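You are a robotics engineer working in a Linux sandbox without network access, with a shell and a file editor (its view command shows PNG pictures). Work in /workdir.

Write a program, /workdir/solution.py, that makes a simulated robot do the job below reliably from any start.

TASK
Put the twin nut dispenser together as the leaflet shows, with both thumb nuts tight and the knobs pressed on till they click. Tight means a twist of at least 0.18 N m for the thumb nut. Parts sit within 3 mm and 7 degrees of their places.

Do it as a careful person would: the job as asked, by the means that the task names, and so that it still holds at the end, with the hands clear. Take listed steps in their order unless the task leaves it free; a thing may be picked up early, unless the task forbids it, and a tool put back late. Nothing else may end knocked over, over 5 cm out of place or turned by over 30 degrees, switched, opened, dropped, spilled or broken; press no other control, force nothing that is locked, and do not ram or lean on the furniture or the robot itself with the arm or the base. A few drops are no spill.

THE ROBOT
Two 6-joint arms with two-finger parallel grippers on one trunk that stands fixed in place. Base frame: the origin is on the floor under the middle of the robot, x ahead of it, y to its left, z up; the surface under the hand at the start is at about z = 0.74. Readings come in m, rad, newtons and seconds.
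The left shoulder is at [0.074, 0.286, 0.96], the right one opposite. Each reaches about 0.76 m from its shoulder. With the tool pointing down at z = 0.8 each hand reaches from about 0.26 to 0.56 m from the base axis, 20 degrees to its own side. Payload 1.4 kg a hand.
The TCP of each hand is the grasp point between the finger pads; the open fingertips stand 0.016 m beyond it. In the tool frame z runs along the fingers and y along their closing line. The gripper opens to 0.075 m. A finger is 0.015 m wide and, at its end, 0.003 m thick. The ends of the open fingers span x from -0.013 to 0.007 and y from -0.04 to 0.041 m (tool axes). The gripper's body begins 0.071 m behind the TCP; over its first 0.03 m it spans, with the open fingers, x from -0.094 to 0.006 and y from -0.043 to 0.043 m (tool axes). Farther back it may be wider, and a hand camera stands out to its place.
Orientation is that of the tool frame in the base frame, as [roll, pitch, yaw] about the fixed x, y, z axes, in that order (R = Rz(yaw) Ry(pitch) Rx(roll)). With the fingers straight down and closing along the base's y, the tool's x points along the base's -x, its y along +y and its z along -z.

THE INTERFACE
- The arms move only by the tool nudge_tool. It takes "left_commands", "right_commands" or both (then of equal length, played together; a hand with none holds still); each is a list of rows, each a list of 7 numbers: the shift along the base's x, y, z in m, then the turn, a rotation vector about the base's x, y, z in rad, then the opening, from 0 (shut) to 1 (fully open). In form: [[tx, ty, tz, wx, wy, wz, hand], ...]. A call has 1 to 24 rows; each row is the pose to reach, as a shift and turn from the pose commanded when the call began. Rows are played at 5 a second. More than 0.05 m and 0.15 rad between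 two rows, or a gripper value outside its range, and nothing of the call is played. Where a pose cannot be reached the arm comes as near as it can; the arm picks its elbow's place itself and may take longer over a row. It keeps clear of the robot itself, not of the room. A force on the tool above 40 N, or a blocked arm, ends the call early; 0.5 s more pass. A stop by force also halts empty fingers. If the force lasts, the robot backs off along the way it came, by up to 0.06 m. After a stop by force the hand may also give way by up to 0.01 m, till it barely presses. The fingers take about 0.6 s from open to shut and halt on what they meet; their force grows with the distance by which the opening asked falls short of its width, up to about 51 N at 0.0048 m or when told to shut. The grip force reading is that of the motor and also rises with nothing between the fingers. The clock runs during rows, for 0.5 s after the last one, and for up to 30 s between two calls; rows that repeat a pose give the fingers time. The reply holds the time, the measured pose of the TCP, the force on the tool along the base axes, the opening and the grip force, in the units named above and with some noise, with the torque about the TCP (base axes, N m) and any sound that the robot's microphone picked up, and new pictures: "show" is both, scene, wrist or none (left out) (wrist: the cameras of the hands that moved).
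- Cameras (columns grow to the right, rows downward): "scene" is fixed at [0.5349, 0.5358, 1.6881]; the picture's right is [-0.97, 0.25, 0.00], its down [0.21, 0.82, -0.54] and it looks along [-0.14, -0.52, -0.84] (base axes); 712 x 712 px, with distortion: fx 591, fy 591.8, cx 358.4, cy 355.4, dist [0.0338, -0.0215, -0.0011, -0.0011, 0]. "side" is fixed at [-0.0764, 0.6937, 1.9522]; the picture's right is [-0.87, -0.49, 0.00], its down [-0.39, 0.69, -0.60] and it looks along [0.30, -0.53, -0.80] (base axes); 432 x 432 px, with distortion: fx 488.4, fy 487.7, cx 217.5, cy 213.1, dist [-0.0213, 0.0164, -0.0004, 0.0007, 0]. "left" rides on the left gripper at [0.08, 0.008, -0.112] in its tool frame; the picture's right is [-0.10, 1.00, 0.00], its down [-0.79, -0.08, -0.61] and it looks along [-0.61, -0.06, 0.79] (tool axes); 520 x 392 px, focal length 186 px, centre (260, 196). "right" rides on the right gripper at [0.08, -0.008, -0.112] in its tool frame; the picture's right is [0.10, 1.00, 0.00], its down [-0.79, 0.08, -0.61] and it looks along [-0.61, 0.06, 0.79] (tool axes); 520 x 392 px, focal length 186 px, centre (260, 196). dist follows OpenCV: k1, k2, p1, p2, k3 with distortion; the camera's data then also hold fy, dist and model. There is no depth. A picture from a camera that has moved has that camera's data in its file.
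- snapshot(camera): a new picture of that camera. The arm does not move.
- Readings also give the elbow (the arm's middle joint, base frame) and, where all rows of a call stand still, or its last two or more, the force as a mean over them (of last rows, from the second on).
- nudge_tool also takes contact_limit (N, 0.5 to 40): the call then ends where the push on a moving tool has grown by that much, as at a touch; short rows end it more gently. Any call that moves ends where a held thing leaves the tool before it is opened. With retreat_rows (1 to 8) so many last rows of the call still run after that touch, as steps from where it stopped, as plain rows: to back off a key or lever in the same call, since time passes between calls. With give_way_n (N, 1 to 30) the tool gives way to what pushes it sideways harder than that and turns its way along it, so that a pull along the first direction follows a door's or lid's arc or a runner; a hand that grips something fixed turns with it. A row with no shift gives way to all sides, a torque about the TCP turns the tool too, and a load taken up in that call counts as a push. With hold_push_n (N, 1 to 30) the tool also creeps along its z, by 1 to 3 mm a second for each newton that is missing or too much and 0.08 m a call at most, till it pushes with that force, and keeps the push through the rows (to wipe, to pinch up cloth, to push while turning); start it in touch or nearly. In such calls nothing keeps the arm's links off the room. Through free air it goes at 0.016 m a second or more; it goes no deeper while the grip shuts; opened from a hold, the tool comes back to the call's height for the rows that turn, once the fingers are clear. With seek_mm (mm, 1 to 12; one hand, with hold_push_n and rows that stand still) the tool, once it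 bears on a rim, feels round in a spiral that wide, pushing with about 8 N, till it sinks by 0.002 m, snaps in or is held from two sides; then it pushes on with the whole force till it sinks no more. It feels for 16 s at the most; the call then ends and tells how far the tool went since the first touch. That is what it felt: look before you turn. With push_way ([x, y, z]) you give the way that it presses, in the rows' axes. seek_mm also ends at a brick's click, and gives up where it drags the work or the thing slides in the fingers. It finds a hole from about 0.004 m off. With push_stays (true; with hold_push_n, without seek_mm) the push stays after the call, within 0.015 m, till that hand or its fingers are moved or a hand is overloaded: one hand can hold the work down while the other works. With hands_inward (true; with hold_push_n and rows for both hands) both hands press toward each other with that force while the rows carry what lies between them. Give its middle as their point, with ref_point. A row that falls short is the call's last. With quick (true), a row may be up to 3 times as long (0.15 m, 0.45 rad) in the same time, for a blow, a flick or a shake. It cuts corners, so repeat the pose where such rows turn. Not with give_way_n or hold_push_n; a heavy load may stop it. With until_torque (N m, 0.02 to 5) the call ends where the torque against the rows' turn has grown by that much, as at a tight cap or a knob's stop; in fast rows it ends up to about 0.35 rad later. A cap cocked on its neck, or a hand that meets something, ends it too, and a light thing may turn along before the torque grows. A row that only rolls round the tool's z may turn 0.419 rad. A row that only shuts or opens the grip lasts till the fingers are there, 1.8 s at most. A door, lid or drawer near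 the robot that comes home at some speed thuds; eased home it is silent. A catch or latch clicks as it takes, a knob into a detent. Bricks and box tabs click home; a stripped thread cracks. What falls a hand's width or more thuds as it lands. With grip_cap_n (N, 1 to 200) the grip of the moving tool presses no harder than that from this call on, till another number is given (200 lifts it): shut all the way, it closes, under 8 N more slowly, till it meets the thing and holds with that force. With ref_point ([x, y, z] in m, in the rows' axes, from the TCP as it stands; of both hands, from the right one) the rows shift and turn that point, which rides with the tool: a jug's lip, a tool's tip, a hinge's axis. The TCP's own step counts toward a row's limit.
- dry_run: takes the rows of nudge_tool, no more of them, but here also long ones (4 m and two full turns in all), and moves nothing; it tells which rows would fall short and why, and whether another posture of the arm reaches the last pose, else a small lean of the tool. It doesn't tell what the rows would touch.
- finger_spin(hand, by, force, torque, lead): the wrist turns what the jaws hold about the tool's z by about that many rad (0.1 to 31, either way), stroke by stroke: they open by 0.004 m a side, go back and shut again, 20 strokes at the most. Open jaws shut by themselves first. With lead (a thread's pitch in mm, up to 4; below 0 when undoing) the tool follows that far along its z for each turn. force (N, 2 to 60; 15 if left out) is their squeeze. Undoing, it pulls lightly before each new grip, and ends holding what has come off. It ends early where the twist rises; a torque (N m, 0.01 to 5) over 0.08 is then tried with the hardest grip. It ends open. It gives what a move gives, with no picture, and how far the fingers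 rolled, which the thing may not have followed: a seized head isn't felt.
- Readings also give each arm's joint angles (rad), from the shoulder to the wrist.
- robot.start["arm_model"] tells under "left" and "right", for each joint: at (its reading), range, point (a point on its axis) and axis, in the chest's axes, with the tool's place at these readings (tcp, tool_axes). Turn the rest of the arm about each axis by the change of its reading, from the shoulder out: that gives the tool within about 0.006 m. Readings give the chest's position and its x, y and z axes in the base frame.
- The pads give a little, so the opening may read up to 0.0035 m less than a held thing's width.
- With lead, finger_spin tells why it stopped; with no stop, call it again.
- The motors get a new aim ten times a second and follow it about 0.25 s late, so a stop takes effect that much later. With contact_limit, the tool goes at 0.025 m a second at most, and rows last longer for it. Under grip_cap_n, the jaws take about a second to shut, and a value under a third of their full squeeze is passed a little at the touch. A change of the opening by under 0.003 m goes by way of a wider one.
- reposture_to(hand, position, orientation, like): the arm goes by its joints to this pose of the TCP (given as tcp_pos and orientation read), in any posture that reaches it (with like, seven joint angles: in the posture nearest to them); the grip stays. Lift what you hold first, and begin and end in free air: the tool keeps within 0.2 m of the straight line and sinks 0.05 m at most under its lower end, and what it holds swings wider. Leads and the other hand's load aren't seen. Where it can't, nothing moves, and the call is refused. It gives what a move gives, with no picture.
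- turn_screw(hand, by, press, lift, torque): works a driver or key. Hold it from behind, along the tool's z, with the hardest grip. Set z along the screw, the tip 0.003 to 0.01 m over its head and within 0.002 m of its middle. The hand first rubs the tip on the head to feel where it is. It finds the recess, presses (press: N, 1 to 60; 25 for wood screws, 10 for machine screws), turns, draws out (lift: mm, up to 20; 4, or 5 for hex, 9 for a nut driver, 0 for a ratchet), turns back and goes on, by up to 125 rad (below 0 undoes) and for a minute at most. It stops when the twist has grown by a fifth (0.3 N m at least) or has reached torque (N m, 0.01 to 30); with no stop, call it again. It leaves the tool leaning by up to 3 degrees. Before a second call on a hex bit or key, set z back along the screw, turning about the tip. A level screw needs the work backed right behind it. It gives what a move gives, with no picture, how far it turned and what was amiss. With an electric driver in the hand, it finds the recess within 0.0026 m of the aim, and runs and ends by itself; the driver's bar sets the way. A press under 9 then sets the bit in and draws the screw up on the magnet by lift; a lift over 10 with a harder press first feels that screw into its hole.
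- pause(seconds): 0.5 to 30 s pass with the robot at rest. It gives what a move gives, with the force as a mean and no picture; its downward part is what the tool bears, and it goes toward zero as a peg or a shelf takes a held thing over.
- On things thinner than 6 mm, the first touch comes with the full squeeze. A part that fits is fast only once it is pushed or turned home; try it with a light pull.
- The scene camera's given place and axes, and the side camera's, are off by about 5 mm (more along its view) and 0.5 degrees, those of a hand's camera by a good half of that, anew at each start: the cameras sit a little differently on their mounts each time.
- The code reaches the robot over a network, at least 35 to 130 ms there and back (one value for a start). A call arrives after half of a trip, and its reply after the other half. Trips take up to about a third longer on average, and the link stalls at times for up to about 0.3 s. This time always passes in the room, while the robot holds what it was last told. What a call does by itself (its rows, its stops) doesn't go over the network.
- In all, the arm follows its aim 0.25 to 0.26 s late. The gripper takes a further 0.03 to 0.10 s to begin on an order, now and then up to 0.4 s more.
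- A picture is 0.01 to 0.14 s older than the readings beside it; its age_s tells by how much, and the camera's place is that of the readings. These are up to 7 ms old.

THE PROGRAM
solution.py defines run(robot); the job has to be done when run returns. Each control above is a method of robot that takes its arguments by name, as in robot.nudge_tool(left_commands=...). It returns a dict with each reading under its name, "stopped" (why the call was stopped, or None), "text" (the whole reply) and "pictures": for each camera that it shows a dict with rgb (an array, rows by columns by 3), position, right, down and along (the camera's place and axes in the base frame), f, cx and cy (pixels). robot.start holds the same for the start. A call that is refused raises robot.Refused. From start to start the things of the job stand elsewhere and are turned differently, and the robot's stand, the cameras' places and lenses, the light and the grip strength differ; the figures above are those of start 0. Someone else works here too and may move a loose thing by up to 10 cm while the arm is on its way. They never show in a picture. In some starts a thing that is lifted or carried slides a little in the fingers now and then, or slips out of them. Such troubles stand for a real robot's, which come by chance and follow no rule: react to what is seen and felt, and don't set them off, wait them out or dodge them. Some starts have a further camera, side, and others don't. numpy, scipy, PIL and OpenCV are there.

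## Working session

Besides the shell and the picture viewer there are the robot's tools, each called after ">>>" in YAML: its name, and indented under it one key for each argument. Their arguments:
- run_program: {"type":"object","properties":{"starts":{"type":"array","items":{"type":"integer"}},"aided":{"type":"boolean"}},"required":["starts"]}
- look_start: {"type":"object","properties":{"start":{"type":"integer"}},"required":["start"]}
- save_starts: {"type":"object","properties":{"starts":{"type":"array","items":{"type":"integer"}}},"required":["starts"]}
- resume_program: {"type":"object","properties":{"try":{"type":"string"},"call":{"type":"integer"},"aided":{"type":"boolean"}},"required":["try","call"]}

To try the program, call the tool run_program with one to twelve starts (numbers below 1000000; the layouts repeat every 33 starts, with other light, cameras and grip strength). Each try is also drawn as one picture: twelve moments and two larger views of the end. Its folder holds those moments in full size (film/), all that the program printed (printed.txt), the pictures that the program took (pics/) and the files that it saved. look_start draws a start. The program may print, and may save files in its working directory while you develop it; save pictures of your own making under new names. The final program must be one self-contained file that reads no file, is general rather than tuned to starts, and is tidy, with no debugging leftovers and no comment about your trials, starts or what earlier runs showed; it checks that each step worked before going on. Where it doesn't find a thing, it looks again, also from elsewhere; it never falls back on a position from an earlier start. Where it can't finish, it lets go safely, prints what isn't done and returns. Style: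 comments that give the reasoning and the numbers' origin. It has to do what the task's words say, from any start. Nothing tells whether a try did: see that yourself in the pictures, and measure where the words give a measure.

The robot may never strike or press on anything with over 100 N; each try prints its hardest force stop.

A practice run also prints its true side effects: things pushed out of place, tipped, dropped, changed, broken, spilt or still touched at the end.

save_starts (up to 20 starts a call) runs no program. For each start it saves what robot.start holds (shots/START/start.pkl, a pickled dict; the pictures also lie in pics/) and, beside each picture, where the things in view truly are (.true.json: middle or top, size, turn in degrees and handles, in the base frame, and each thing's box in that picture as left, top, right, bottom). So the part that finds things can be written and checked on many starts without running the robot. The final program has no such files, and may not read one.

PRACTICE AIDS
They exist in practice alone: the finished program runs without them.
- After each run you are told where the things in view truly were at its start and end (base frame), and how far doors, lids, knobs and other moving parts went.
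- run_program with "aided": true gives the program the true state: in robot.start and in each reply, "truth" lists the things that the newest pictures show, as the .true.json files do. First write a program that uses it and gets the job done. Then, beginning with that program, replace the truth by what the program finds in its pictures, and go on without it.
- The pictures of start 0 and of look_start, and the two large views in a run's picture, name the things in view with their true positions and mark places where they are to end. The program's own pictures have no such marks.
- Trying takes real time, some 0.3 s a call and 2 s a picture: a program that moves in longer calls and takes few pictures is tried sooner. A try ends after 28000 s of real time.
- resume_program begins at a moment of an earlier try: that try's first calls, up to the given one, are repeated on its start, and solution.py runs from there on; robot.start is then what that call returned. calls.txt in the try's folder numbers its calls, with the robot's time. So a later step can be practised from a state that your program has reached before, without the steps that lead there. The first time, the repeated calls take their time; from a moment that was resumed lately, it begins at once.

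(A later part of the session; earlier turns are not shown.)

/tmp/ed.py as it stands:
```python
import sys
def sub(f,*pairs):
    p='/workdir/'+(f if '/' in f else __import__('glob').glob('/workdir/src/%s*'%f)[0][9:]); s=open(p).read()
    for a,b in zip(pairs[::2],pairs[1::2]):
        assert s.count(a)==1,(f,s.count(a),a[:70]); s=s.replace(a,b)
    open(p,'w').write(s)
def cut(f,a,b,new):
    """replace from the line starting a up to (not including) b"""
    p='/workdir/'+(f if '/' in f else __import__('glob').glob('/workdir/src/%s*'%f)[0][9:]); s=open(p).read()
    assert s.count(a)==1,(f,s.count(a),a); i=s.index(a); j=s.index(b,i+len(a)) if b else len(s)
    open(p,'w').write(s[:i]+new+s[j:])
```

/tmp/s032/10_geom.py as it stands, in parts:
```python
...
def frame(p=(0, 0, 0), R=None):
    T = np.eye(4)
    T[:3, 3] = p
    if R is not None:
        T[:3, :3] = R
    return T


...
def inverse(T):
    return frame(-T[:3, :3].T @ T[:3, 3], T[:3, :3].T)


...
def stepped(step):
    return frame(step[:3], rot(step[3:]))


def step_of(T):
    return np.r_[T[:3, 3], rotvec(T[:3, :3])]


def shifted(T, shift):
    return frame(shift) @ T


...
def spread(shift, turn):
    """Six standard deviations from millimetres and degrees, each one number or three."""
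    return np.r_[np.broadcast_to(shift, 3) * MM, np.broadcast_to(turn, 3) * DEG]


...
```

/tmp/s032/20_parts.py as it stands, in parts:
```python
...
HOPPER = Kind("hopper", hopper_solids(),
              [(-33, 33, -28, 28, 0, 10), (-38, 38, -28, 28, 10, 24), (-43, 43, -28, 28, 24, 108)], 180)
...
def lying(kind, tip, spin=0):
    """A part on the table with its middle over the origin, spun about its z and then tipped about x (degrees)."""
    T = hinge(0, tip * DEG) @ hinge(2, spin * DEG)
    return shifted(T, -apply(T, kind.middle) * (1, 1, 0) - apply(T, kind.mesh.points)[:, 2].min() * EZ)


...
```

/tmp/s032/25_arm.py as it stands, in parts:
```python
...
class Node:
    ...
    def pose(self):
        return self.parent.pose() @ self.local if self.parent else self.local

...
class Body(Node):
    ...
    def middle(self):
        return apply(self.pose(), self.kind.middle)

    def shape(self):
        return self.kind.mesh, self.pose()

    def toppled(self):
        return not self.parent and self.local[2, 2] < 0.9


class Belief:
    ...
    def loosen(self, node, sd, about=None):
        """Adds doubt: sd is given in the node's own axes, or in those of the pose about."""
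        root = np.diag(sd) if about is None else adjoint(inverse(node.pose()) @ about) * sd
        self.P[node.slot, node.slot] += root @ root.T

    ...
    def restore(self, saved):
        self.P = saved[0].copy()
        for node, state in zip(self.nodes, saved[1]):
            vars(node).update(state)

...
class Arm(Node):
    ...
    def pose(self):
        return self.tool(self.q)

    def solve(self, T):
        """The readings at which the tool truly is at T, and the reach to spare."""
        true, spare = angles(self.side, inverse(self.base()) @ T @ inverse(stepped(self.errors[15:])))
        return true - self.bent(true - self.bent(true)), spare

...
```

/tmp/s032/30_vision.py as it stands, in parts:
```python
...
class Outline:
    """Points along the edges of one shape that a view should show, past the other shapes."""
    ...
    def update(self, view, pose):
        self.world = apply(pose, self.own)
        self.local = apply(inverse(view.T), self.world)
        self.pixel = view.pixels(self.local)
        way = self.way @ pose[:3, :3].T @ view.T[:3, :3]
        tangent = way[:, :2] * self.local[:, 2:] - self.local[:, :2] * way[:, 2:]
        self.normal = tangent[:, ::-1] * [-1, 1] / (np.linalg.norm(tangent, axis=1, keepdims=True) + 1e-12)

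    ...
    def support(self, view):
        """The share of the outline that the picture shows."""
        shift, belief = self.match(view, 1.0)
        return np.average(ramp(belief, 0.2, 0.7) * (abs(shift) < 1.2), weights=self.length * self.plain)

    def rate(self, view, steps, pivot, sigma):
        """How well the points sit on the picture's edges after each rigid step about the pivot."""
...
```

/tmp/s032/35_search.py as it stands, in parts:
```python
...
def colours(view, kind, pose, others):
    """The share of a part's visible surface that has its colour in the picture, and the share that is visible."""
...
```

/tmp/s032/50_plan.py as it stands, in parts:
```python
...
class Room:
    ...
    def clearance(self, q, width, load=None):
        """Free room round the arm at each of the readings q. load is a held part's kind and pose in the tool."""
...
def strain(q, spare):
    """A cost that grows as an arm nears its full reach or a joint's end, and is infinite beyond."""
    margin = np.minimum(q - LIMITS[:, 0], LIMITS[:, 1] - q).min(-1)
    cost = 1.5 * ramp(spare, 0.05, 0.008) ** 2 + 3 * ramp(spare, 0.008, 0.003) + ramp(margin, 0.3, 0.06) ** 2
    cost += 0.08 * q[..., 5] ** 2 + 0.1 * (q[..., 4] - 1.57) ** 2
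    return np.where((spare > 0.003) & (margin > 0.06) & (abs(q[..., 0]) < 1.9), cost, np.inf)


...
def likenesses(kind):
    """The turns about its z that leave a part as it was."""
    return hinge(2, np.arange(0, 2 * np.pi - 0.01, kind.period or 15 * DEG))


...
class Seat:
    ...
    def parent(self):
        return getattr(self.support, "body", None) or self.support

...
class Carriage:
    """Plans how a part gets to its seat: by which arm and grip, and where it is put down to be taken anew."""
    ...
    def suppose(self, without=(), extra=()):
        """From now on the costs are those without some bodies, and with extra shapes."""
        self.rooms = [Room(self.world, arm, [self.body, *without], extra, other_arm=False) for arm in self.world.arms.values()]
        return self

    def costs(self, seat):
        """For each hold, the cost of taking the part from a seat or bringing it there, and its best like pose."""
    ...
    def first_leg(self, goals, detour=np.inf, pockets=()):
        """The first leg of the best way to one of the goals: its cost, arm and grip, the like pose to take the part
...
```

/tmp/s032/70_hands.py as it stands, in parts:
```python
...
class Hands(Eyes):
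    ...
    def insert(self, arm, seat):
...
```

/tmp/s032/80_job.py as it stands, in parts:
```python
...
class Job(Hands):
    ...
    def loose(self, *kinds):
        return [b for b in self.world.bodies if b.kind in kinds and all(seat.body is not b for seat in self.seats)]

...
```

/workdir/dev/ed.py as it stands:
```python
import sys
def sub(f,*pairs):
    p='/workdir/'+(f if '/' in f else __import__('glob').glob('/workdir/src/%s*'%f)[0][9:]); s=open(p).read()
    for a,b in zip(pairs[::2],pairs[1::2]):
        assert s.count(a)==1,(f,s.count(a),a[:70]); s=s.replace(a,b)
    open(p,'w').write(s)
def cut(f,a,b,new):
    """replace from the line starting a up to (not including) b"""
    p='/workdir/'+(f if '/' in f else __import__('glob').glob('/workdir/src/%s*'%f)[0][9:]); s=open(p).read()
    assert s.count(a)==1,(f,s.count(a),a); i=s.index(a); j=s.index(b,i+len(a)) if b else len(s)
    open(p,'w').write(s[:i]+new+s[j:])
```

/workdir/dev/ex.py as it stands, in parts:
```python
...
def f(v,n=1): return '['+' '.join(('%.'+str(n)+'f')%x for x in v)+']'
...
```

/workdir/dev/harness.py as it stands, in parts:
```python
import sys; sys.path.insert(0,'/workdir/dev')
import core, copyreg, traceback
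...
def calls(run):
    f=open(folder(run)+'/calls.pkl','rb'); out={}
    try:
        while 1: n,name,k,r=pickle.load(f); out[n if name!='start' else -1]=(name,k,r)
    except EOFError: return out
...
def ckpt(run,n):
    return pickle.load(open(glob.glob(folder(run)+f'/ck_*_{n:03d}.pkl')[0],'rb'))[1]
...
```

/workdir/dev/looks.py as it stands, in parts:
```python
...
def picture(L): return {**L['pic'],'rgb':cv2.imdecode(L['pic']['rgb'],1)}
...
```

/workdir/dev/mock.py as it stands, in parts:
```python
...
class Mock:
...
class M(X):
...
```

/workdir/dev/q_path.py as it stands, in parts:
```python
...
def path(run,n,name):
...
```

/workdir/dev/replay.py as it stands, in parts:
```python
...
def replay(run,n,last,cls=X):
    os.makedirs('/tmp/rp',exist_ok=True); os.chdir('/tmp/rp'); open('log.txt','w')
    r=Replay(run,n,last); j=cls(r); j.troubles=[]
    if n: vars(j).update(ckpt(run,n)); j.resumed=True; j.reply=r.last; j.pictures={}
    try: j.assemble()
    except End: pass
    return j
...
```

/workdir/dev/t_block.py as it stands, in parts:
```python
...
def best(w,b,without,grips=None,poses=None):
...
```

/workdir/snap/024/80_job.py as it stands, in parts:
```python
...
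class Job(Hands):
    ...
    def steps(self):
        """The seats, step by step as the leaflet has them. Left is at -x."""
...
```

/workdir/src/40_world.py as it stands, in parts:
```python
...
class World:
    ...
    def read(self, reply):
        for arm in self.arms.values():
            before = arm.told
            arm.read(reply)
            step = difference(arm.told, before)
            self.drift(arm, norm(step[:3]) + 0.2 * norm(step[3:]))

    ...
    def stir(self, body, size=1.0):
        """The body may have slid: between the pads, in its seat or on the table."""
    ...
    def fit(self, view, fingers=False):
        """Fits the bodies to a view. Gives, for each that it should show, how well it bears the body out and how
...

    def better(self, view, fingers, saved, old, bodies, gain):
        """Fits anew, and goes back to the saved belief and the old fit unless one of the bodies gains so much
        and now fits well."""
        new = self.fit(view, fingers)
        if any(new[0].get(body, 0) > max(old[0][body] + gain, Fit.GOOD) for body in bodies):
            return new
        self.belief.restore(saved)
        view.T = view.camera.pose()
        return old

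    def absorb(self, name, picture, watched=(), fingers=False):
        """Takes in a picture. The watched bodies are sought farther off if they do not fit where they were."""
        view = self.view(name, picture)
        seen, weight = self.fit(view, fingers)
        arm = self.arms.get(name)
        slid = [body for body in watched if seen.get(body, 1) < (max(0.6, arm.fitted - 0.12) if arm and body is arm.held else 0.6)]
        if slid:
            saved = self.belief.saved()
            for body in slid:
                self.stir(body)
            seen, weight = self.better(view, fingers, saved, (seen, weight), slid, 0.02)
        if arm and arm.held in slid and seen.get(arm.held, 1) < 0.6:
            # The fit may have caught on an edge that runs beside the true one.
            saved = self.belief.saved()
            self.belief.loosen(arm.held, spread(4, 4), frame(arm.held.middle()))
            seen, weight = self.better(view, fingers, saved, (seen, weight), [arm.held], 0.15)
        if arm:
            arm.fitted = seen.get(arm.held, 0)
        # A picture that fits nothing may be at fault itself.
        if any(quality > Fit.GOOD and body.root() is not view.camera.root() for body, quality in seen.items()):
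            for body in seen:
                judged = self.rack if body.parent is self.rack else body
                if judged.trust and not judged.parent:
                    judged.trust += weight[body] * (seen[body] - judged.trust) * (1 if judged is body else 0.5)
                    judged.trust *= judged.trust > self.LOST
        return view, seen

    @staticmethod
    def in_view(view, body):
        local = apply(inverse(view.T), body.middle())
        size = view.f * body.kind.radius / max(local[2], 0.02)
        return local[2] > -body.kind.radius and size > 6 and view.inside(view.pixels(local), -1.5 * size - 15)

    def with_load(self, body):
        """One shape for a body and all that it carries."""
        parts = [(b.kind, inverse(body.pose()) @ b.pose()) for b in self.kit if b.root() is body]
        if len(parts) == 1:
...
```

```bash
cd /workdir/dev; cat > /tmp/e4.py <<'EOF'
import sys; sys.path.insert(0,'/workdir/dev')
from ed import *
cut('40','''    def better(self''','''        if arm:
            arm.fitted''','''    def absorb(self, name, picture, watched=(), fingers=False):
        """Takes in a picture. The watched bodies are sought farther off if they do not fit where they were."""
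        view = self.view(name, picture)
        seen, weight = self.fit(view, fingers)
        arm = self.arms.get(name)
        slid = [body for body in watched if seen.get(body, 1) < (max(0.6, arm.fitted - 0.12) if arm and body is arm.held else 0.6)]
        saved, kept = self.belief.saved(), None
        # The fit of a held part may also have caught on an edge that runs beside the true one; then the search is wider.
        for wide, gain in ((False, 0.02), (True, 0.15), (True, 0.15))[:3 if arm and arm.held in slid else len(slid[:1])]:
            if wide and seen.get(arm.held, 1) >= 0.6:
                break
            kept = kept or saved
            for body in slid:
                self.stir(body)
            if wide:
                self.belief.loosen(arm.held, spread(4, 4), frame(arm.held.middle()))
            new = self.fit(view, fingers)
            if DEBUG: print(wide, [(round(seen.get(b, 0), 2), round(new[0].get(b, 0), 2)) for b in slid])
            if any(new[0].get(body, 0) > max(seen.get(body, 0) + gain, Fit.GOOD) for body in slid):
                (seen, weight), kept = new, self.belief.saved()
            self.belief.restore(kept)
            view.T = view.camera.pose()
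''')
EOF
cp /workdir/src/40_world.py /tmp/40_a.py; python3 /tmp/e4.py; cat > /tmp/g.py <<'EOF'
new=open('/workdir/src/40_world.py').read(); old=open('/workdir/snap/032/40_world.py').read()
a=new[new.index('    def absorb'):new.index('    @staticmethod\n    def in_view')]
old=old[:old.index('    def absorb')]+a+old[old.index('    @staticmethod\n    def in_view'):]
open('/tmp/s032/40_world.py','w').write(old)
EOF
sed -i 's/if DEBUG: print/print/' /workdir/src/40_world.py; python3 /tmp/g.py; SRC=/tmp/s032 timeout 500 python3 replay.py 033_148 459 467 | cut -c1-150 | tail -20; timeout 500 python3 replay.py 037_184 29 38 | cut -c1-150 | tail -20; grep -n "def anneal" -A22 /workdir/src/*.py | cut -d- -f3-
```

```text
False [(np.float64(0.09), np.float64(0.3))]
True [(np.float64(0.09), np.float64(0.35))]
True [(np.float64(0.09), np.float64(0.35))]
False [(np.float64(0.3), np.float64(0.29))]
True [(np.float64(0.3), np.float64(0.32))]
True [(np.float64(0.3), np.float64(0.32))]
False [(np.float64(0.23), np.float64(0.3)), (np.float64(0.55), np.float64(0.8))]
True [(np.float64(0.3), np.float64(0.37)), (np.float64(0.8), np.float64(0.8))]
True [(np.float64(0.3), np.float64(0.37)), (np.float64(0.8), np.float64(0.8))]
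== red lid call 459 t 0 cpu 1
  pick green lid right tilt 30 w 35.2 at [0.341 -0.345 0.754] trust 0.99
    461 look lid 0.78  e-t(abs) [-7.6 2.5 -0.2]
    464 look lid 0.09  e-t [2.3 -5.8 1.0] tilt 0
    width 35.4 in hand [0.0 0.0 -0.6 -0.0 0.7 0.0]
    465 look lid 0.30 hopper 0.67 off [-4.2 -0.4 22.6 -0.3 0.1 0.3] e-t [-0.2 -4.5 1.4] tilt 1
    467 look lid 0.30 hopper 0.80 off [-3.8 -3.1 10.7 -0.0 -0.8 -0.5] e-t [-0.1 -4.2 1.4] tilt 1

False [(np.float64(0.49), np.float64(0.31))]
True [(np.float64(0.49), np.float64(0.4))]
True [(np.float64(0.49), np.float64(0.4))]
False [(np.float64(0.3), np.float64(0.37))]
True [(np.float64(0.3), np.float64(0.49))]
True [(np.float64(0.3), np.float64(0.49))]
== cup call 29 t 0 cpu 1
  inspect [0.653 0.631 0.754] 0.55
  rake knob [0.721 0.041 0.749]
  pick hopper left tilt 66 w 55.3 at [0.346 0.584 0.794] trust 0.84
    31 look hopper 0.65  e-t(abs) [1.4 2.7 0.0]
    33 steer 1 from 3.7 [-0.8 -0.2 0.7 -0.1 -0.4 0.4]
    36 look hopper 0.49  e-t [-0.5 1.1 0.7] tilt 1
    width 55.0 in hand [2.0 -0.0 -0.4 0.0 0.4 0.0]
  draw [-0.068 0.018 0.000]
    38 look hopper 0.30 knob 0.90  e-t [1.3 6.6 -4.2] tilt 2

/workdir/src/30_vision.py:256:def anneal(score, covariance, sigmas, count=360):
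    """Particle search, coarse to fine, for the step that scores best among those that the covariance allows."""
    values, vectors = np.linalg.eigh(covariance)
    root = vectors * np.sqrt(np.maximum(values, 0))
    random = np.random.default_rng(0)
    z = random.standard_normal((3 * count, len(root)))
    z[0] = 0
    stride = 0.5
    for sigma in np.repeat(sigmas, 2):
        value = score(z @ root.T, sigma) - 1.5 * (z ** 2).sum(1)
        best = z[np.argsort(-value)[:count // 12]]
        z = np.repeat(best, 12, axis=0)
        z = np.vstack([best, z + stride * random.standard_normal(z.shape) * random.random((len(z), 1))])
        stride *= 0.75
    return best[0] @ root.T


class Fit:
    """Brings the belief into line with one picture. Afterwards, support[body] is the share of
    the body's outline that the picture shows, for those bodies of which a length (pixels) should be in view."""

    GOOD = 0.5
```

```bash
cd /workdir/dev; cat > /tmp/e4.py <<'EOF'
import sys; sys.path.insert(0,'/workdir/dev')
from ed import *
cut('40','''    def absorb(self''','''        # A picture that fits nothing''','''    def absorb(self, name, picture, watched=(), fingers=False):
        """Takes in a picture. The watched bodies are sought farther off if they do not fit where they were."""
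        view, arm = self.view(name, picture), self.arms.get(name)
        held = arm and arm.held
        before = held and held.local
        seen, weight = self.fit(view, fingers)
        slid = [body for body in watched if seen.get(body, 1) < (max(0.6, arm.fitted - 0.12) if body is held else 0.6)]
        if slid:
            kept = self.belief.saved()
            for body in slid:
                self.stir(body)
            for gain in 0.02, 0.15:
                new = self.fit(view, fingers)
                if any(new[0].get(body, 0) > max(seen.get(body, 0) + gain, Fit.GOOD) for body in slid):
                    (seen, weight), kept = new, self.belief.saved()
                if held not in slid or seen.get(held, 1) >= 0.6:
                    break
                # The fit may have caught on an edge that runs beside the true one.
                self.belief.loosen(held, spread(4, 4), frame(held.middle()))
            self.belief.restore(kept)
            view.T = view.camera.pose()
        if arm:
            arm.fitted = seen.get(held, 0)
        # A held part that fits this badly is more likely to be hard to see than to be where the fit has put it.
        if seen.get(held, 1) < 0.35:
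            held.local = before
''')
EOF
python3 /tmp/e4.py; python3 /tmp/g.py; SRC=/tmp/s032 timeout 500 python3 replay.py 033_148 459 467 | cut -c1-150 | tail -6; timeout 500 python3 replay.py 037_184 29 38 | cut -c1-150 | tail -5
```

```text
    461 look lid 0.78  e-t(abs) [-7.6 2.5 -0.2]
    464 look lid 0.09  e-t [2.5 -6.2 1.1] tilt 0
    width 35.4 in hand [0.4 0.0 -0.9 0.0 0.7 0.0]
    465 look lid 0.34 hopper 0.67 off [-4.1 -0.8 22.8 -0.3 0.1 0.3] e-t [-0.2 -4.9 1.6] tilt 1
    467 look lid 0.33 hopper 0.79 off [-3.7 -3.5 10.8 0.0 -0.8 -0.4] e-t [-0.0 -4.6 1.5] tilt 1

    36 look hopper 0.49  e-t [-0.5 1.1 0.7] tilt 1
    width 55.0 in hand [2.0 -0.0 -0.4 0.0 0.4 0.0]
  draw [-0.068 0.018 0.000]
    38 look hopper 0.30 knob 0.90  e-t [0.9 2.7 0.7] tilt 2
```

```bash
cd /workdir/dev; cat > /tmp/d1.py <<'EOF'
import sys; sys.path.insert(0,'/workdir/dev')
from mock import *
r=Mock(0); j=M(r); vars(j).update(ckpt('037_184',486)); w=j.world
for b in w.bodies:
    if not b.parent: print(b.kind.name,f(b.middle(),3),f(b.pose()[:3,2],2),f(b.pose()[:3,0],2),'%.2f'%b.trust,b.fallen)
C=calls('037_184')
for t in things_of(C[max(k for k in C if k<=486 and C[k][2].get('truth'))][2]['truth']) if 0 else []: print(t)
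h=[b for b in j.loose(HOPPER)]
for b in h:
    p=Carriage(w,b); print(b.toppled(),b.fallen,np.sort(p.taking)[:5]); print(np.sort(p.suppose(j.lying()).costs(p.place)[0])[:5])
    p.suppose()
    print([(round(p.costs(s)[0].min(),1)) for s in j.steps[6]])
    print(p.first_leg([s for s in j.steps[6] if not s.body],3)[0])
EOF
python3 /tmp/d1.py; tail -22 /workdir/runs/037_start184/log.txt | grep "hopper\|lid"; grep -n "TOPPLED" -A14 /workdir/src/20_parts.py | cut -d- -f2- | head -40
```

```text
stand [0.523 0.272 0.797] [-0.00 -0.00 1.00] [0.13 -0.99 -0.00] 0.95 False
leaflet [0.755 0.338 0.870] [0.00 0.00 1.00] [0.00 -1.00 0.00] 0.93 False
red lid [0.648 0.629 0.754] [-0.01 -0.00 1.00] [0.79 0.62 0.01] 1.00 False
green lid [0.350 -0.055 0.754] [-0.00 -0.00 1.00] [-0.69 0.73 0.00] 0.71 False
hopper [0.390 -0.115 0.768] [-0.71 -0.70 0.00] [0.70 -0.71 0.00] 0.32 True
ticket rack [0.571 0.017 0.749] [-0.00 0.00 1.00] [0.36 -0.93 0.00] 0.76 False
True True [inf inf inf inf inf]
[inf inf inf inf inf]
[np.float64(inf), np.float64(0.5)]
inf
  TROUBLE 486 no grip takes the hopper to its place
== hopper call 486 t 1073.0 cpu 137
  TROUBLE 486 no grip takes the hopper to its place
== hopper call 486 t 1073.0 cpu 137
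  TROUBLE 486 no grip takes the hopper to its place
FAILED no grip takes the hopper to its place
  end hopper [365.0 -195.2 35.0] yaw 38 tilt 90
  end red hopper lid [-335.3 160.7 14.0] yaw 120 tilt 0
  end hopper [-49.9 -0.5 184.0] yaw 0 tilt 0
  end green hopper lid [298.8 -228.3 14.0] yaw 35 tilt 0
118:TOPPLED = {kind: [lying(kind, *turn) for turn in turns] for kind, turns in {
    CUP: [(83,), (180,)], NUT: [(42.5,), (90,), (180,)], KNOB: [(90,), (180,)], HOUSING: [(90,), (90, 90), (180,)],
    HOPPER: [(90,), (90, 90)], RED_TICKET: [(90,), (-90,)], GREEN_TICKET: [(90,), (-90,)]}.items()}


def rests(kind, fallen):
    """The ways in which a part may lie on the table. A ticket cannot stand there."""
125:    return [frame(kind.rest * EZ)] * (kind not in TICKETS) + (TOPPLED.get(kind, []) if fallen else [])
```

```bash
cd /workdir/dev; cat > /tmp/d1.py <<'EOF'
import sys; sys.path.insert(0,'/workdir/dev')
from mock import *
r=Mock(0); j=M(r); vars(j).update(ckpt('037_184',486)); w=j.world
b=j.loose(HOPPER)[0]; p=Carriage(w,b); p.suppose(j.lying())
room=p.rooms[1]
for g in p.grips:
    if g.width<.005 and g.tilt%12==6:
        for L in likenesses(HOPPER):
            T=b.pose()@L@g.T
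            if T[2,2]<0:
                q,sp=room.arm.solve(T[None]); print(g.tilt,f(T[:3,3],3),f(T[:3,2],2),f(T[:3,0],2),f(q[0],2),'%.3f %.1f %.3f'%(sp[0],strain(q,sp)[0],room.clearance(q,g.opening)[0]))
EOF
python3 /tmp/d1.py; grep -n "^HOPPER" -B1 -A8 /workdir/src/20_parts.py | cut -d- -f2-
```

```text
-6 [0.326 -0.120 0.768] [0.71 0.70 -0.10] [-0.07 -0.07 -0.99] [0.46 1.39 2.82 -2.56 1.27 -0.07] 0.373 inf -0.065
6 [0.383 -0.180 0.770] [0.71 0.70 -0.10] [0.07 0.07 0.99] [0.03 1.60 2.44 -2.35 0.85 3.00] 0.283 inf -0.061
18 [0.383 -0.180 0.771] [0.68 0.67 -0.31] [0.22 0.22 0.95] [0.02 1.35 2.64 -2.03 0.89 2.81] 0.329 inf -0.038
30 [0.383 -0.180 0.773] [0.62 0.61 -0.50] [0.36 0.35 0.87] [0.04 1.04 2.76 -1.59 0.98 2.67] 0.357 inf -0.014
42 [0.384 -0.179 0.774] [0.53 0.52 -0.67] [0.48 0.47 0.74] [0.09 0.71 2.77 -1.08 1.10 2.59] 0.361 inf 0.012
54 [0.385 -0.178 0.774] [0.42 0.41 -0.81] [0.58 0.57 0.59] [0.15 0.48 2.70 -0.59 1.24 2.56] 0.342 inf 0.020
66 [0.386 -0.177 0.775] [0.29 0.28 -0.91] [0.65 0.64 0.41] [0.21 0.38 2.56 -0.17 1.37 2.57] 0.308 inf 0.019
-6 [0.384 -0.180 0.768] [0.71 0.70 -0.10] [-0.07 -0.07 -0.99] [0.06 1.20 2.72 -2.24 0.88 -0.14] 0.349 inf -0.065
6 [0.325 -0.121 0.770] [0.71 0.70 -0.10] [0.07 0.07 0.99] [0.44 1.75 2.50 -2.61 1.26 3.07] 0.298 inf -0.061
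18 [0.325 -0.121 0.771] [0.68 0.67 -0.31] [0.22 0.22 0.95] [0.44 1.57 2.71 -2.41 1.27 2.99] 0.348 inf -0.057
30 [0.325 -0.121 0.772] [0.62 0.61 -0.50] [0.36 0.35 0.87] [0.45 1.27 2.87 -2.05 1.30 2.93] 0.386 inf -0.057
42 [0.326 -0.120 0.774] [0.53 0.52 -0.67] [0.48 0.47 0.74] [0.47 0.84 2.93 -1.47 1.36 2.89] 0.401 inf -0.019
54 [0.327 -0.119 0.774] [0.42 0.41 -0.81] [0.58 0.57 0.59] [0.50 0.46 2.87 -0.82 1.43 2.87] 0.384 inf 0.013
66 [0.328 -0.118 0.775] [0.29 0.28 -0.91] [0.65 0.64 0.41] [0.54 0.30 2.71 -0.30 1.49 2.87] 0.344 inf 0.019
KNOB = Kind("knob", [lathe(ORANGE, [(15, 0), (15, 12.1), (13.3, 12.6), (13.3, 17.1), (12.6, 18)])], period=0)
99:HOPPER = Kind("hopper", hopper_solids(),
              [(-33, 33, -28, 28, 0, 10), (-38, 38, -28, 28, 10, 24), (-43, 43, -28, 28, 24, 108)], 180)
LID_BOXES = [(-38, 38, -23, 23, 0, 8), (-44, 44, -28.5, 28.5, 8, 12), (-17, 17, -6, 6, 12, 27)]
RED_LID = Kind("red lid", lid_solids(RED), LID_BOXES, 180)
GREEN_LID = Kind("green lid", lid_solids(GREEN), LID_BOXES, 180)
RED_TICKET = Kind("red ticket", ticket_solids(RED))
GREEN_TICKET = Kind("green ticket", ticket_solids(GREEN))
RACK = Kind("ticket rack", [block(VAGUE, -77, 77, -18, -3, 0, 18), block(VAGUE, -77, 77, 3, 18, 0, 18)])
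LEAFLET = Kind("leaflet", leaflet_solids(), [(-210, 210, 0.577 * z, 190, z, z + 26) for z in range(0, 260, 26)])
```

```bash
cd /workdir/dev; SRC=/tmp/s032 timeout 500 python3 replay.py 033_148 459 467 >/dev/null; cd /tmp/rp; python3 -c "
import cv2,numpy as np
a=[cv2.imread(f) for f in ('v464_right.jpg','v465_right.jpg')]
cv2.imwrite('/workdir/v/a.png',np.hstack(a))"
```

```text
(no output)
```

View /workdir/v/a.png

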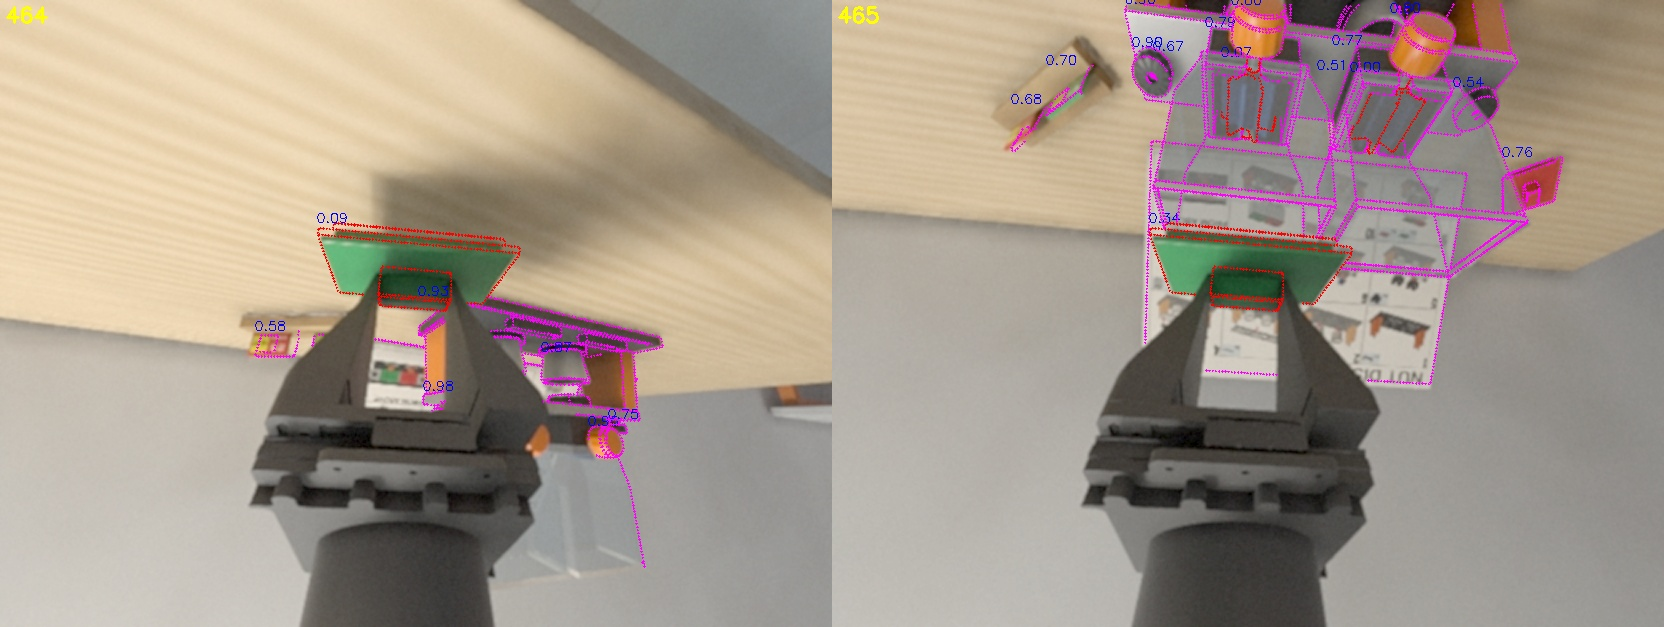

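```bash
cd /workdir/dev; sed -n '/^class Outline/,/^def anneal/p' ../src/30_vision.py
```

```text
class Outline:
    """Points along the edges of one shape that a view should show, past the other shapes."""

    def __init__(self, view, mesh, pose, others=(), spacing=2.5):
        T = inverse(view.T) @ pose
        points = apply(T, mesh.points)
        a, b = points[mesh.edges[:, 0]], points[mesh.edges[:, 1]]
        facing = np.einsum("ikj,ij->ik", mesh.normals[mesh.edges[:, 2:]] @ T[:3, :3].T, a) < 0
        clear = mesh.stuff[mesh.edges[:, 2]] == CLEAR
        shown = (facing[:, 0] != facing[:, 1]) | (mesh.sharp & (facing[:, 0] | clear))
        shown = np.flatnonzero(shown & (np.minimum(a[:, 2], b[:, 2]) > 0.004))
        length = np.minimum(np.linalg.norm(view.pixels(a[shown]) - view.pixels(b[shown]), axis=1), 600)
        count = np.maximum(np.round(length / spacing), length > 0.8).astype(int)
        edge = np.repeat(shown, count)
        t = (np.arange(len(edge)) - np.repeat(np.cumsum(count) - count, count) + 0.5) / np.repeat(count, count)
        t = t * a[edge, 2] / (t * a[edge, 2] + (1 - t) * b[edge, 2])
        start, end = mesh.points[mesh.edges[edge, 0]], mesh.points[mesh.edges[edge, 1]]
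        self.own = start + t[:, None] * (end - start)
        self.way = (end - start) / np.linalg.norm(end - start, axis=1, keepdims=True)
        self.length, self.clear = np.repeat(length / np.maximum(count, 1), count), clear[edge]
        self.update(view, pose)
        self.keep(view.inside(self.pixel))
        # Look just beside each point: the edge shows if nothing is in front and its two sides differ.
        beside = np.vstack([self.pixel - 0.4 * self.normal, self.pixel + 0.4 * self.normal])
        depth, normal, stuff, owner = cast(view, [(mesh, pose), *others, *view.blockers], beside)
        depth, normal, owner = depth.reshape(2, -1), normal.reshape(2, -1, 3), owner.reshape(2, -1)
        self.sides = stuff.reshape(2, -1).T
        z = self.local[:, 2]
        slack = 0.3 * MM + 2.0 * z / view.f
        # The shape's own surface, where it is seen at a grazing angle, may be much nearer than its edge.
        free = (depth.max(0) > z - slack) & np.all(((depth > z - 2.5 * slack) | (owner == 0)) & (self.sides.T != VAGUE), axis=0)
        hit = view.rays(beside).reshape(2, -1, 3) * depth[..., None]
        differ = (((normal[0] * normal[1]).sum(1) < 0.93) | (abs(((hit[0] - hit[1]) * normal[0]).sum(1)) > MM)
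                  | (self.sides[:, 0] != self.sides[:, 1]) | self.clear)
        # On the shape's rim: +1 where the normal points out of it, -1 where it points in.
        self.outward = (owner[0] == 0).astype(float) - (owner[1] == 0)
        self.plain = (self.sides[:, 0] != self.sides[:, 1]) | self.clear
        self.crease = abs(depth[0] - depth[1]) < 2 * slack
        self.keep(free & differ)
        if len(self.length) > 8:
            self.keep(~self.shadowed())

    def shadowed(self):
        """The creases that run so close beside an edge in depth that they would be drawn onto it."""
        others = KDTree(self.pixel).query(self.pixel, 8)[1]
        way = self.pixel[others] - self.pixel[:, None]
        across = abs((way * self.normal[:, None]).sum(2))
        beside = (across > 0.5) & (across < 3.2) & ((way ** 2).sum(2) - across ** 2 < 2.5)
        parallel = abs((self.normal[others] * self.normal[:, None]).sum(2)) > 0.9
        return self.crease & (beside & parallel & ~self.crease[others]).any(1)

    def keep(self, chosen):
        for name, value in vars(self).items():
            setattr(self, name, value[chosen])

    def update(self, view, pose):
        self.world = apply(pose, self.own)
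        self.local = apply(inverse(view.T), self.world)
        self.pixel = view.pixels(self.local)
        way = self.way @ pose[:3, :3].T @ view.T[:3, :3]
        tangent = way[:, :2] * self.local[:, 2:] - self.local[:, :2] * way[:, 2:]
        self.normal = tangent[:, ::-1] * [-1, 1] / (np.linalg.norm(tangent, axis=1, keepdims=True) + 1e-12)

    def gradient(self, view, pivot):
        """How far each point moves along its normal, in pixels, for a rigid step about the pivot."""
        x, z = self.local[:, :2], self.local[:, 2:]
        G = np.c_[self.normal, -(self.normal * x).sum(1, keepdims=True) / z] * view.f / z @ view.T[:3, :3].T
        return np.c_[G, np.cross(self.world - pivot, G)]

    def match(self, view, sigma):
        """How far along its normal each point's edge is in the picture, and the belief in that."""
        reach = np.ceil(2.5 * sigma)
        s = np.arange(-reach - 2, reach + 2.01, 0.5)
        line = self.pixel[:, None] + s[:, None] * self.normal[:, None]
        along = (self.normal[:, ::-1] * [-1, 1])[:, None]
        colour = sum(read(view.tone, line + k * along) for k in (-1, 0, 1)) / 3
        step = colour[:, 4:-2] - colour[:, 2:-4]
        grey = step.mean(2, keepdims=True)
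        strength = np.sqrt(grey[..., 0] ** 2 + 2 * ((step - grey) ** 2).sum(2))
        left, mid, right = strength[:, :-2], strength[:, 1:-1], strength[:, 2:]
        place = s[4:-4] + 0.25 * np.clip((right - left) / np.maximum(2 * mid - left - right, 1e-6), -1, 1)
        quality = (mid > left) * (mid >= right) * mid ** 2 / (mid ** 2 + 7.0 ** 2) * (1 + np.minimum(mid, 60) / 60) / 2
        # The colours beside a step should be those of the model, and black is darker than what lies beside it.
        for stuff in set(self.sides.ravel()) - {NOTHING}:
            look = read(view.looks[stuff], line)
            for side, beside in enumerate((look[:, 1:-7], look[:, 7:-1])):
                quality *= np.where(self.sides[:, side, None] == stuff, 0.3 + 0.7 * ramp(beside, 0, 0.6), 1)
        lighter = np.diff((self.sides != BLACK).astype(int), axis=1)
        quality *= np.where(lighter * grey[:, 1:-1, 0] < -0.3 * mid, 0.1, 1)
        weight = quality * np.exp(-0.5 * (place / sigma) ** 2)
        total = weight.sum(1)
        return (weight * place).sum(1) / (total + 1e-9), total / (total + 0.08)

    def support(self, view):
        """The share of the outline that the picture shows."""
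        shift, belief = self.match(view, 1.0)
        return np.average(ramp(belief, 0.2, 0.7) * (abs(shift) < 1.2), weights=self.length * self.plain)

    def rate(self, view, steps, pivot, sigma):
        """How well the points sit on the picture's edges after each rigid step about the pivot."""
        pick = slice(None, None, 1 + len(self.length) // 120)
        to_camera = view.T[:3, :3].T
        turns = (to_camera @ Rotation.from_rotvec(steps[:, 3:]).as_matrix()).astype(np.float32)
        local = (self.world[pick] - pivot).astype(np.float32) @ turns.transpose(0, 2, 1)
        local += ((pivot + steps[:, :3] - view.T[:3, 3]) @ to_camera.T)[:, None]
        pixel = np.clip(np.rint(view.pixels(local)), 0, view.size - 1).astype(int)
        direction = np.rint(np.arctan2(self.normal[pick, 1], self.normal[pick, 0]) / (np.pi / 8)).astype(int) % 8
        weight = (self.length * np.where(self.clear, 0.5, np.where(self.plain, 1, 0.4)))[pick] * pick.step
        return view.nearness(sigma)[direction, pixel[..., 1], pixel[..., 0]] @ weight


def anneal(score, covariance, sigmas, count=360):
```

```bash
cd /workdir/dev; cat > /tmp/d2.py <<'EOF'
import sys; sys.path.insert(0,'/workdir/dev')
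from replay import *
j=replay('033_148',459,465); w=j.world; a=w.arms['right']; b=a.held; v=j.view
others=[x.shape() for x in w.bodies if x is not b]
o=Outline(v,*b.shape(),others); piv=b.middle(); T=b.pose()
for dy in range(-9,10,1):
    s=np.r_[T[:3,1]*dy*1e-3,0,0,0][None]
    o2=Outline(v,b.kind.mesh,shifted(T,s[0,:3]),others)
    print(dy,[ '%.1f'%o.rate(v,s,piv,sg)[0] for sg in (6,4,2.5,1.5)],'%.2f'%o2.support(v),'%.2f'%colours(v,b.kind,shifted(T,s[0,:3]),others)[0])
EOF
SRC=/tmp/s032 python3 /tmp/d2.py
```

```text
-9 ['138.7', '111.0', '66.1', '28.8'] 0.23 0.78
-8 ['146.6', '123.7', '78.6', '25.2'] 0.21 0.80
-7 ['154.7', '138.0', '100.4', '47.8'] 0.22 0.86
-6 ['162.7', '152.6', '126.2', '88.0'] 0.30 0.86
-5 ['169.5', '164.4', '143.9', '108.3'] 0.34 0.89
-4 ['178.4', '180.5', '167.3', '127.7'] 0.30 0.89
-3 ['177.7', '180.1', '165.9', '117.8'] 0.25 0.89
-2 ['181.9', '186.1', '172.6', '129.7'] 0.31 0.91
-1 ['191.6', '202.9', '198.8', '170.3'] 0.39 0.91
0 ['198.3', '214.8', '216.4', '188.7'] 0.51 0.92
1 ['203.6', '224.8', '232.7', '203.9'] 0.50 0.96
2 ['207.4', '231.7', '244.4', '217.7'] 0.52 0.99
3 ['209.0', '234.9', '252.0', '239.0'] 0.64 1.00
4 ['210.5', '237.9', '260.2', '261.2'] 0.79 0.98
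5 ['209.1', '234.0', '251.2', '242.5'] 0.73 0.98
6 ['204.2', '222.7', '225.5', '189.2'] 0.50 0.98
7 ['198.3', '209.1', '197.0', '140.8'] 0.32 0.96
8 ['189.8', '191.9', '166.6', '104.3'] 0.34 0.95
9 ['187.9', '186.8', '160.9', '111.0'] 0.31 0.95
```

```bash
cd /workdir/dev; cat > /tmp/d2.py <<'EOF'
import sys; sys.path.insert(0,'/workdir/dev')
from replay import *
j=replay('033_148',459,465); w=j.world; a=w.arms['right']; b=a.held; v=j.view
L0=b.local.copy()
def show(t):
    o=Outline(v,*b.shape(),[x.shape() for x in w.bodies if x is not b]); print(t,f(step_of(inverse(L0)@b.local)*U),'%.2f'%o.support(v),'%.0f'%o.rate(v,np.zeros((1,6)),b.middle(),1.5)[0], f(np.sqrt(np.diag(w.belief.P[b.slot,b.slot]))*U))
show('start')
os_=Fit.solve
def solve(s,e): os_(s,e); show('solve')
Fit.solve=solve
w.stir(b); print(w.fit(v)[0][b]); w.belief.loosen(b,spread(4,4),frame(b.middle())); print(w.fit(v)[0][b])
EOF
SRC=/tmp/s032 python3 /tmp/d2.py
```

```text
start [0.0 0.0 0.0 0.0 0.0 0.0] 0.51 189 [1.0 1.6 3.5 3.1 1.2 1.2]
solve [0.3 -0.5 1.5 -1.3 -0.8 -0.5] 0.33 172 [1.4 4.2 6.5 9.5 2.3 2.3]
solve [0.3 0.1 1.5 -0.1 -0.0 0.9] 0.31 164 [1.4 4.2 6.5 9.5 2.3 2.3]
solve [0.4 0.5 1.5 0.9 0.3 1.2] 0.31 165 [1.4 4.2 6.5 9.5 2.3 2.3]
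solve [0.0 0.0 -0.0 -0.0 0.0 -0.0] 0.50 189 [1.4 4.2 6.5 9.5 2.3 2.3]
solve [0.0 0.0 -0.0 -0.0 0.0 -0.0] 0.49 189 [1.4 4.2 6.5 9.5 2.3 2.3]
0.3073585058752936
solve [0.4 1.1 0.3 -1.4 -0.9 -0.2] 0.35 192 [4.3 5.9 7.6 10.3 4.6 4.6]
solve [0.3 1.5 0.6 0.0 0.1 1.4] 0.31 208 [4.3 5.9 7.6 10.3 4.6 4.6]
solve [0.3 1.6 0.8 1.0 0.3 1.5] 0.31 187 [4.3 5.9 7.6 10.3 4.6 4.6]
solve [0.0 0.0 -0.1 -0.0 0.0 -0.0] 0.51 192 [4.3 5.9 7.6 10.3 4.6 4.6]
solve [0.0 0.0 -0.1 -0.0 0.0 -0.0] 0.51 194 [4.3 5.9 7.6 10.3 4.6 4.6]
0.3111597712484357
```

```bash
cd /workdir/dev; cat > /tmp/e4.py <<'EOF'
import sys; sys.path.insert(0,'/workdir/dev')
from ed import *
cut('40','''    def absorb(self''','''        # A picture that fits nothing''','''    def comb(self, view, body):
        """Tries all the ways (mm, degrees) in which a held part can have slid and swung, and moves it to the best."""
        pinch = body.parent.pose() @ PINCH
        pivot, (along, across, deep) = pinch[:3, 3], pinch[:3, :3].T
        x, z, swing = np.mgrid[-10:11, -10:11, -20:21:2].reshape(3, -1, 1)
        steps = np.c_[(x * along + z * deep) * MM, swing * DEG * across]
        outline = Outline(view, *body.shape(), [b.shape() for b in self.bodies if b is not body])
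        step = steps[(outline.rate(view, steps, pivot, 1.5) - 0.1 * (x ** 2 + z ** 2 + swing ** 2 / 2)[:, 0]).argmax()]
        body.local = inverse(body.parent.pose()) @ frame(pivot) @ stepped(step) @ shifted(body.pose(), -pivot)
        self.stir(body, 0.2)

    def absorb(self, name, picture, watched=(), fingers=False):
        """Takes in a picture. The watched bodies are sought farther off if they do not fit where they were,
        and what that finds is kept only if it fits well and better than before."""
        view, arm = self.view(name, picture), self.arms.get(name)
        held = arm and arm.held
        seen, weight = self.fit(view, fingers)
        slid = [body for body in watched if seen.get(body, 1) < (max(0.6, arm.fitted - 0.12) if body is held else 0.6)]
        for thorough in False, True:
            if slid and (not thorough or held in slid and seen.get(held, 1) < 0.6):
                saved = self.belief.saved()
                if thorough:
                    self.comb(view, held)
                for body in slid * (not thorough):
                    self.stir(body)
                new = self.fit(view, fingers)
                if any(new[0].get(body, 0) > max(seen.get(body, 0) + (0.15 if thorough else 0.02), Fit.GOOD) for body in slid):
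                    seen, weight = new
                else:
                    self.belief.restore(saved)
                    view.T = view.camera.pose()
        if arm:
            arm.fitted = seen.get(held, 0)
''')
EOF
python3 /tmp/e4.py; sed -i "s/new.index('    def absorb')/new.index('    def comb')/" /tmp/g.py; python3 /tmp/g.py; SRC=/tmp/s032 timeout 500 python3 replay.py 033_148 459 467 | cut -c1-150 | tail -6; timeout 500 python3 replay.py 037_184 29 38 | cut -c1-150 | tail -5
```

```text
  pick green lid right tilt 30 w 35.2 at [0.341 -0.345 0.754] trust 0.99
    461 look lid 0.78  e-t(abs) [-7.6 2.5 -0.2]
    464 look lid 0.90  e-t [1.1 -0.8 -0.0] tilt 0
    width 35.4 in hand [-3.8 0.2 2.9 -0.9 2.0 -1.1]
    465 look lid 0.94 hopper 0.67 off [-4.3 4.7 21.1 -1.7 0.5 1.7] e-t [-0.2 0.9 -0.1] tilt 1

    36 look hopper 0.49  e-t [-0.5 1.1 0.7] tilt 1
    width 55.0 in hand [2.0 -0.0 -0.4 0.0 0.4 0.0]
  draw [-0.068 0.018 0.000]
    38 look hopper 0.30 knob 0.90  e-t [1.3 6.6 -4.2] tilt 2
```

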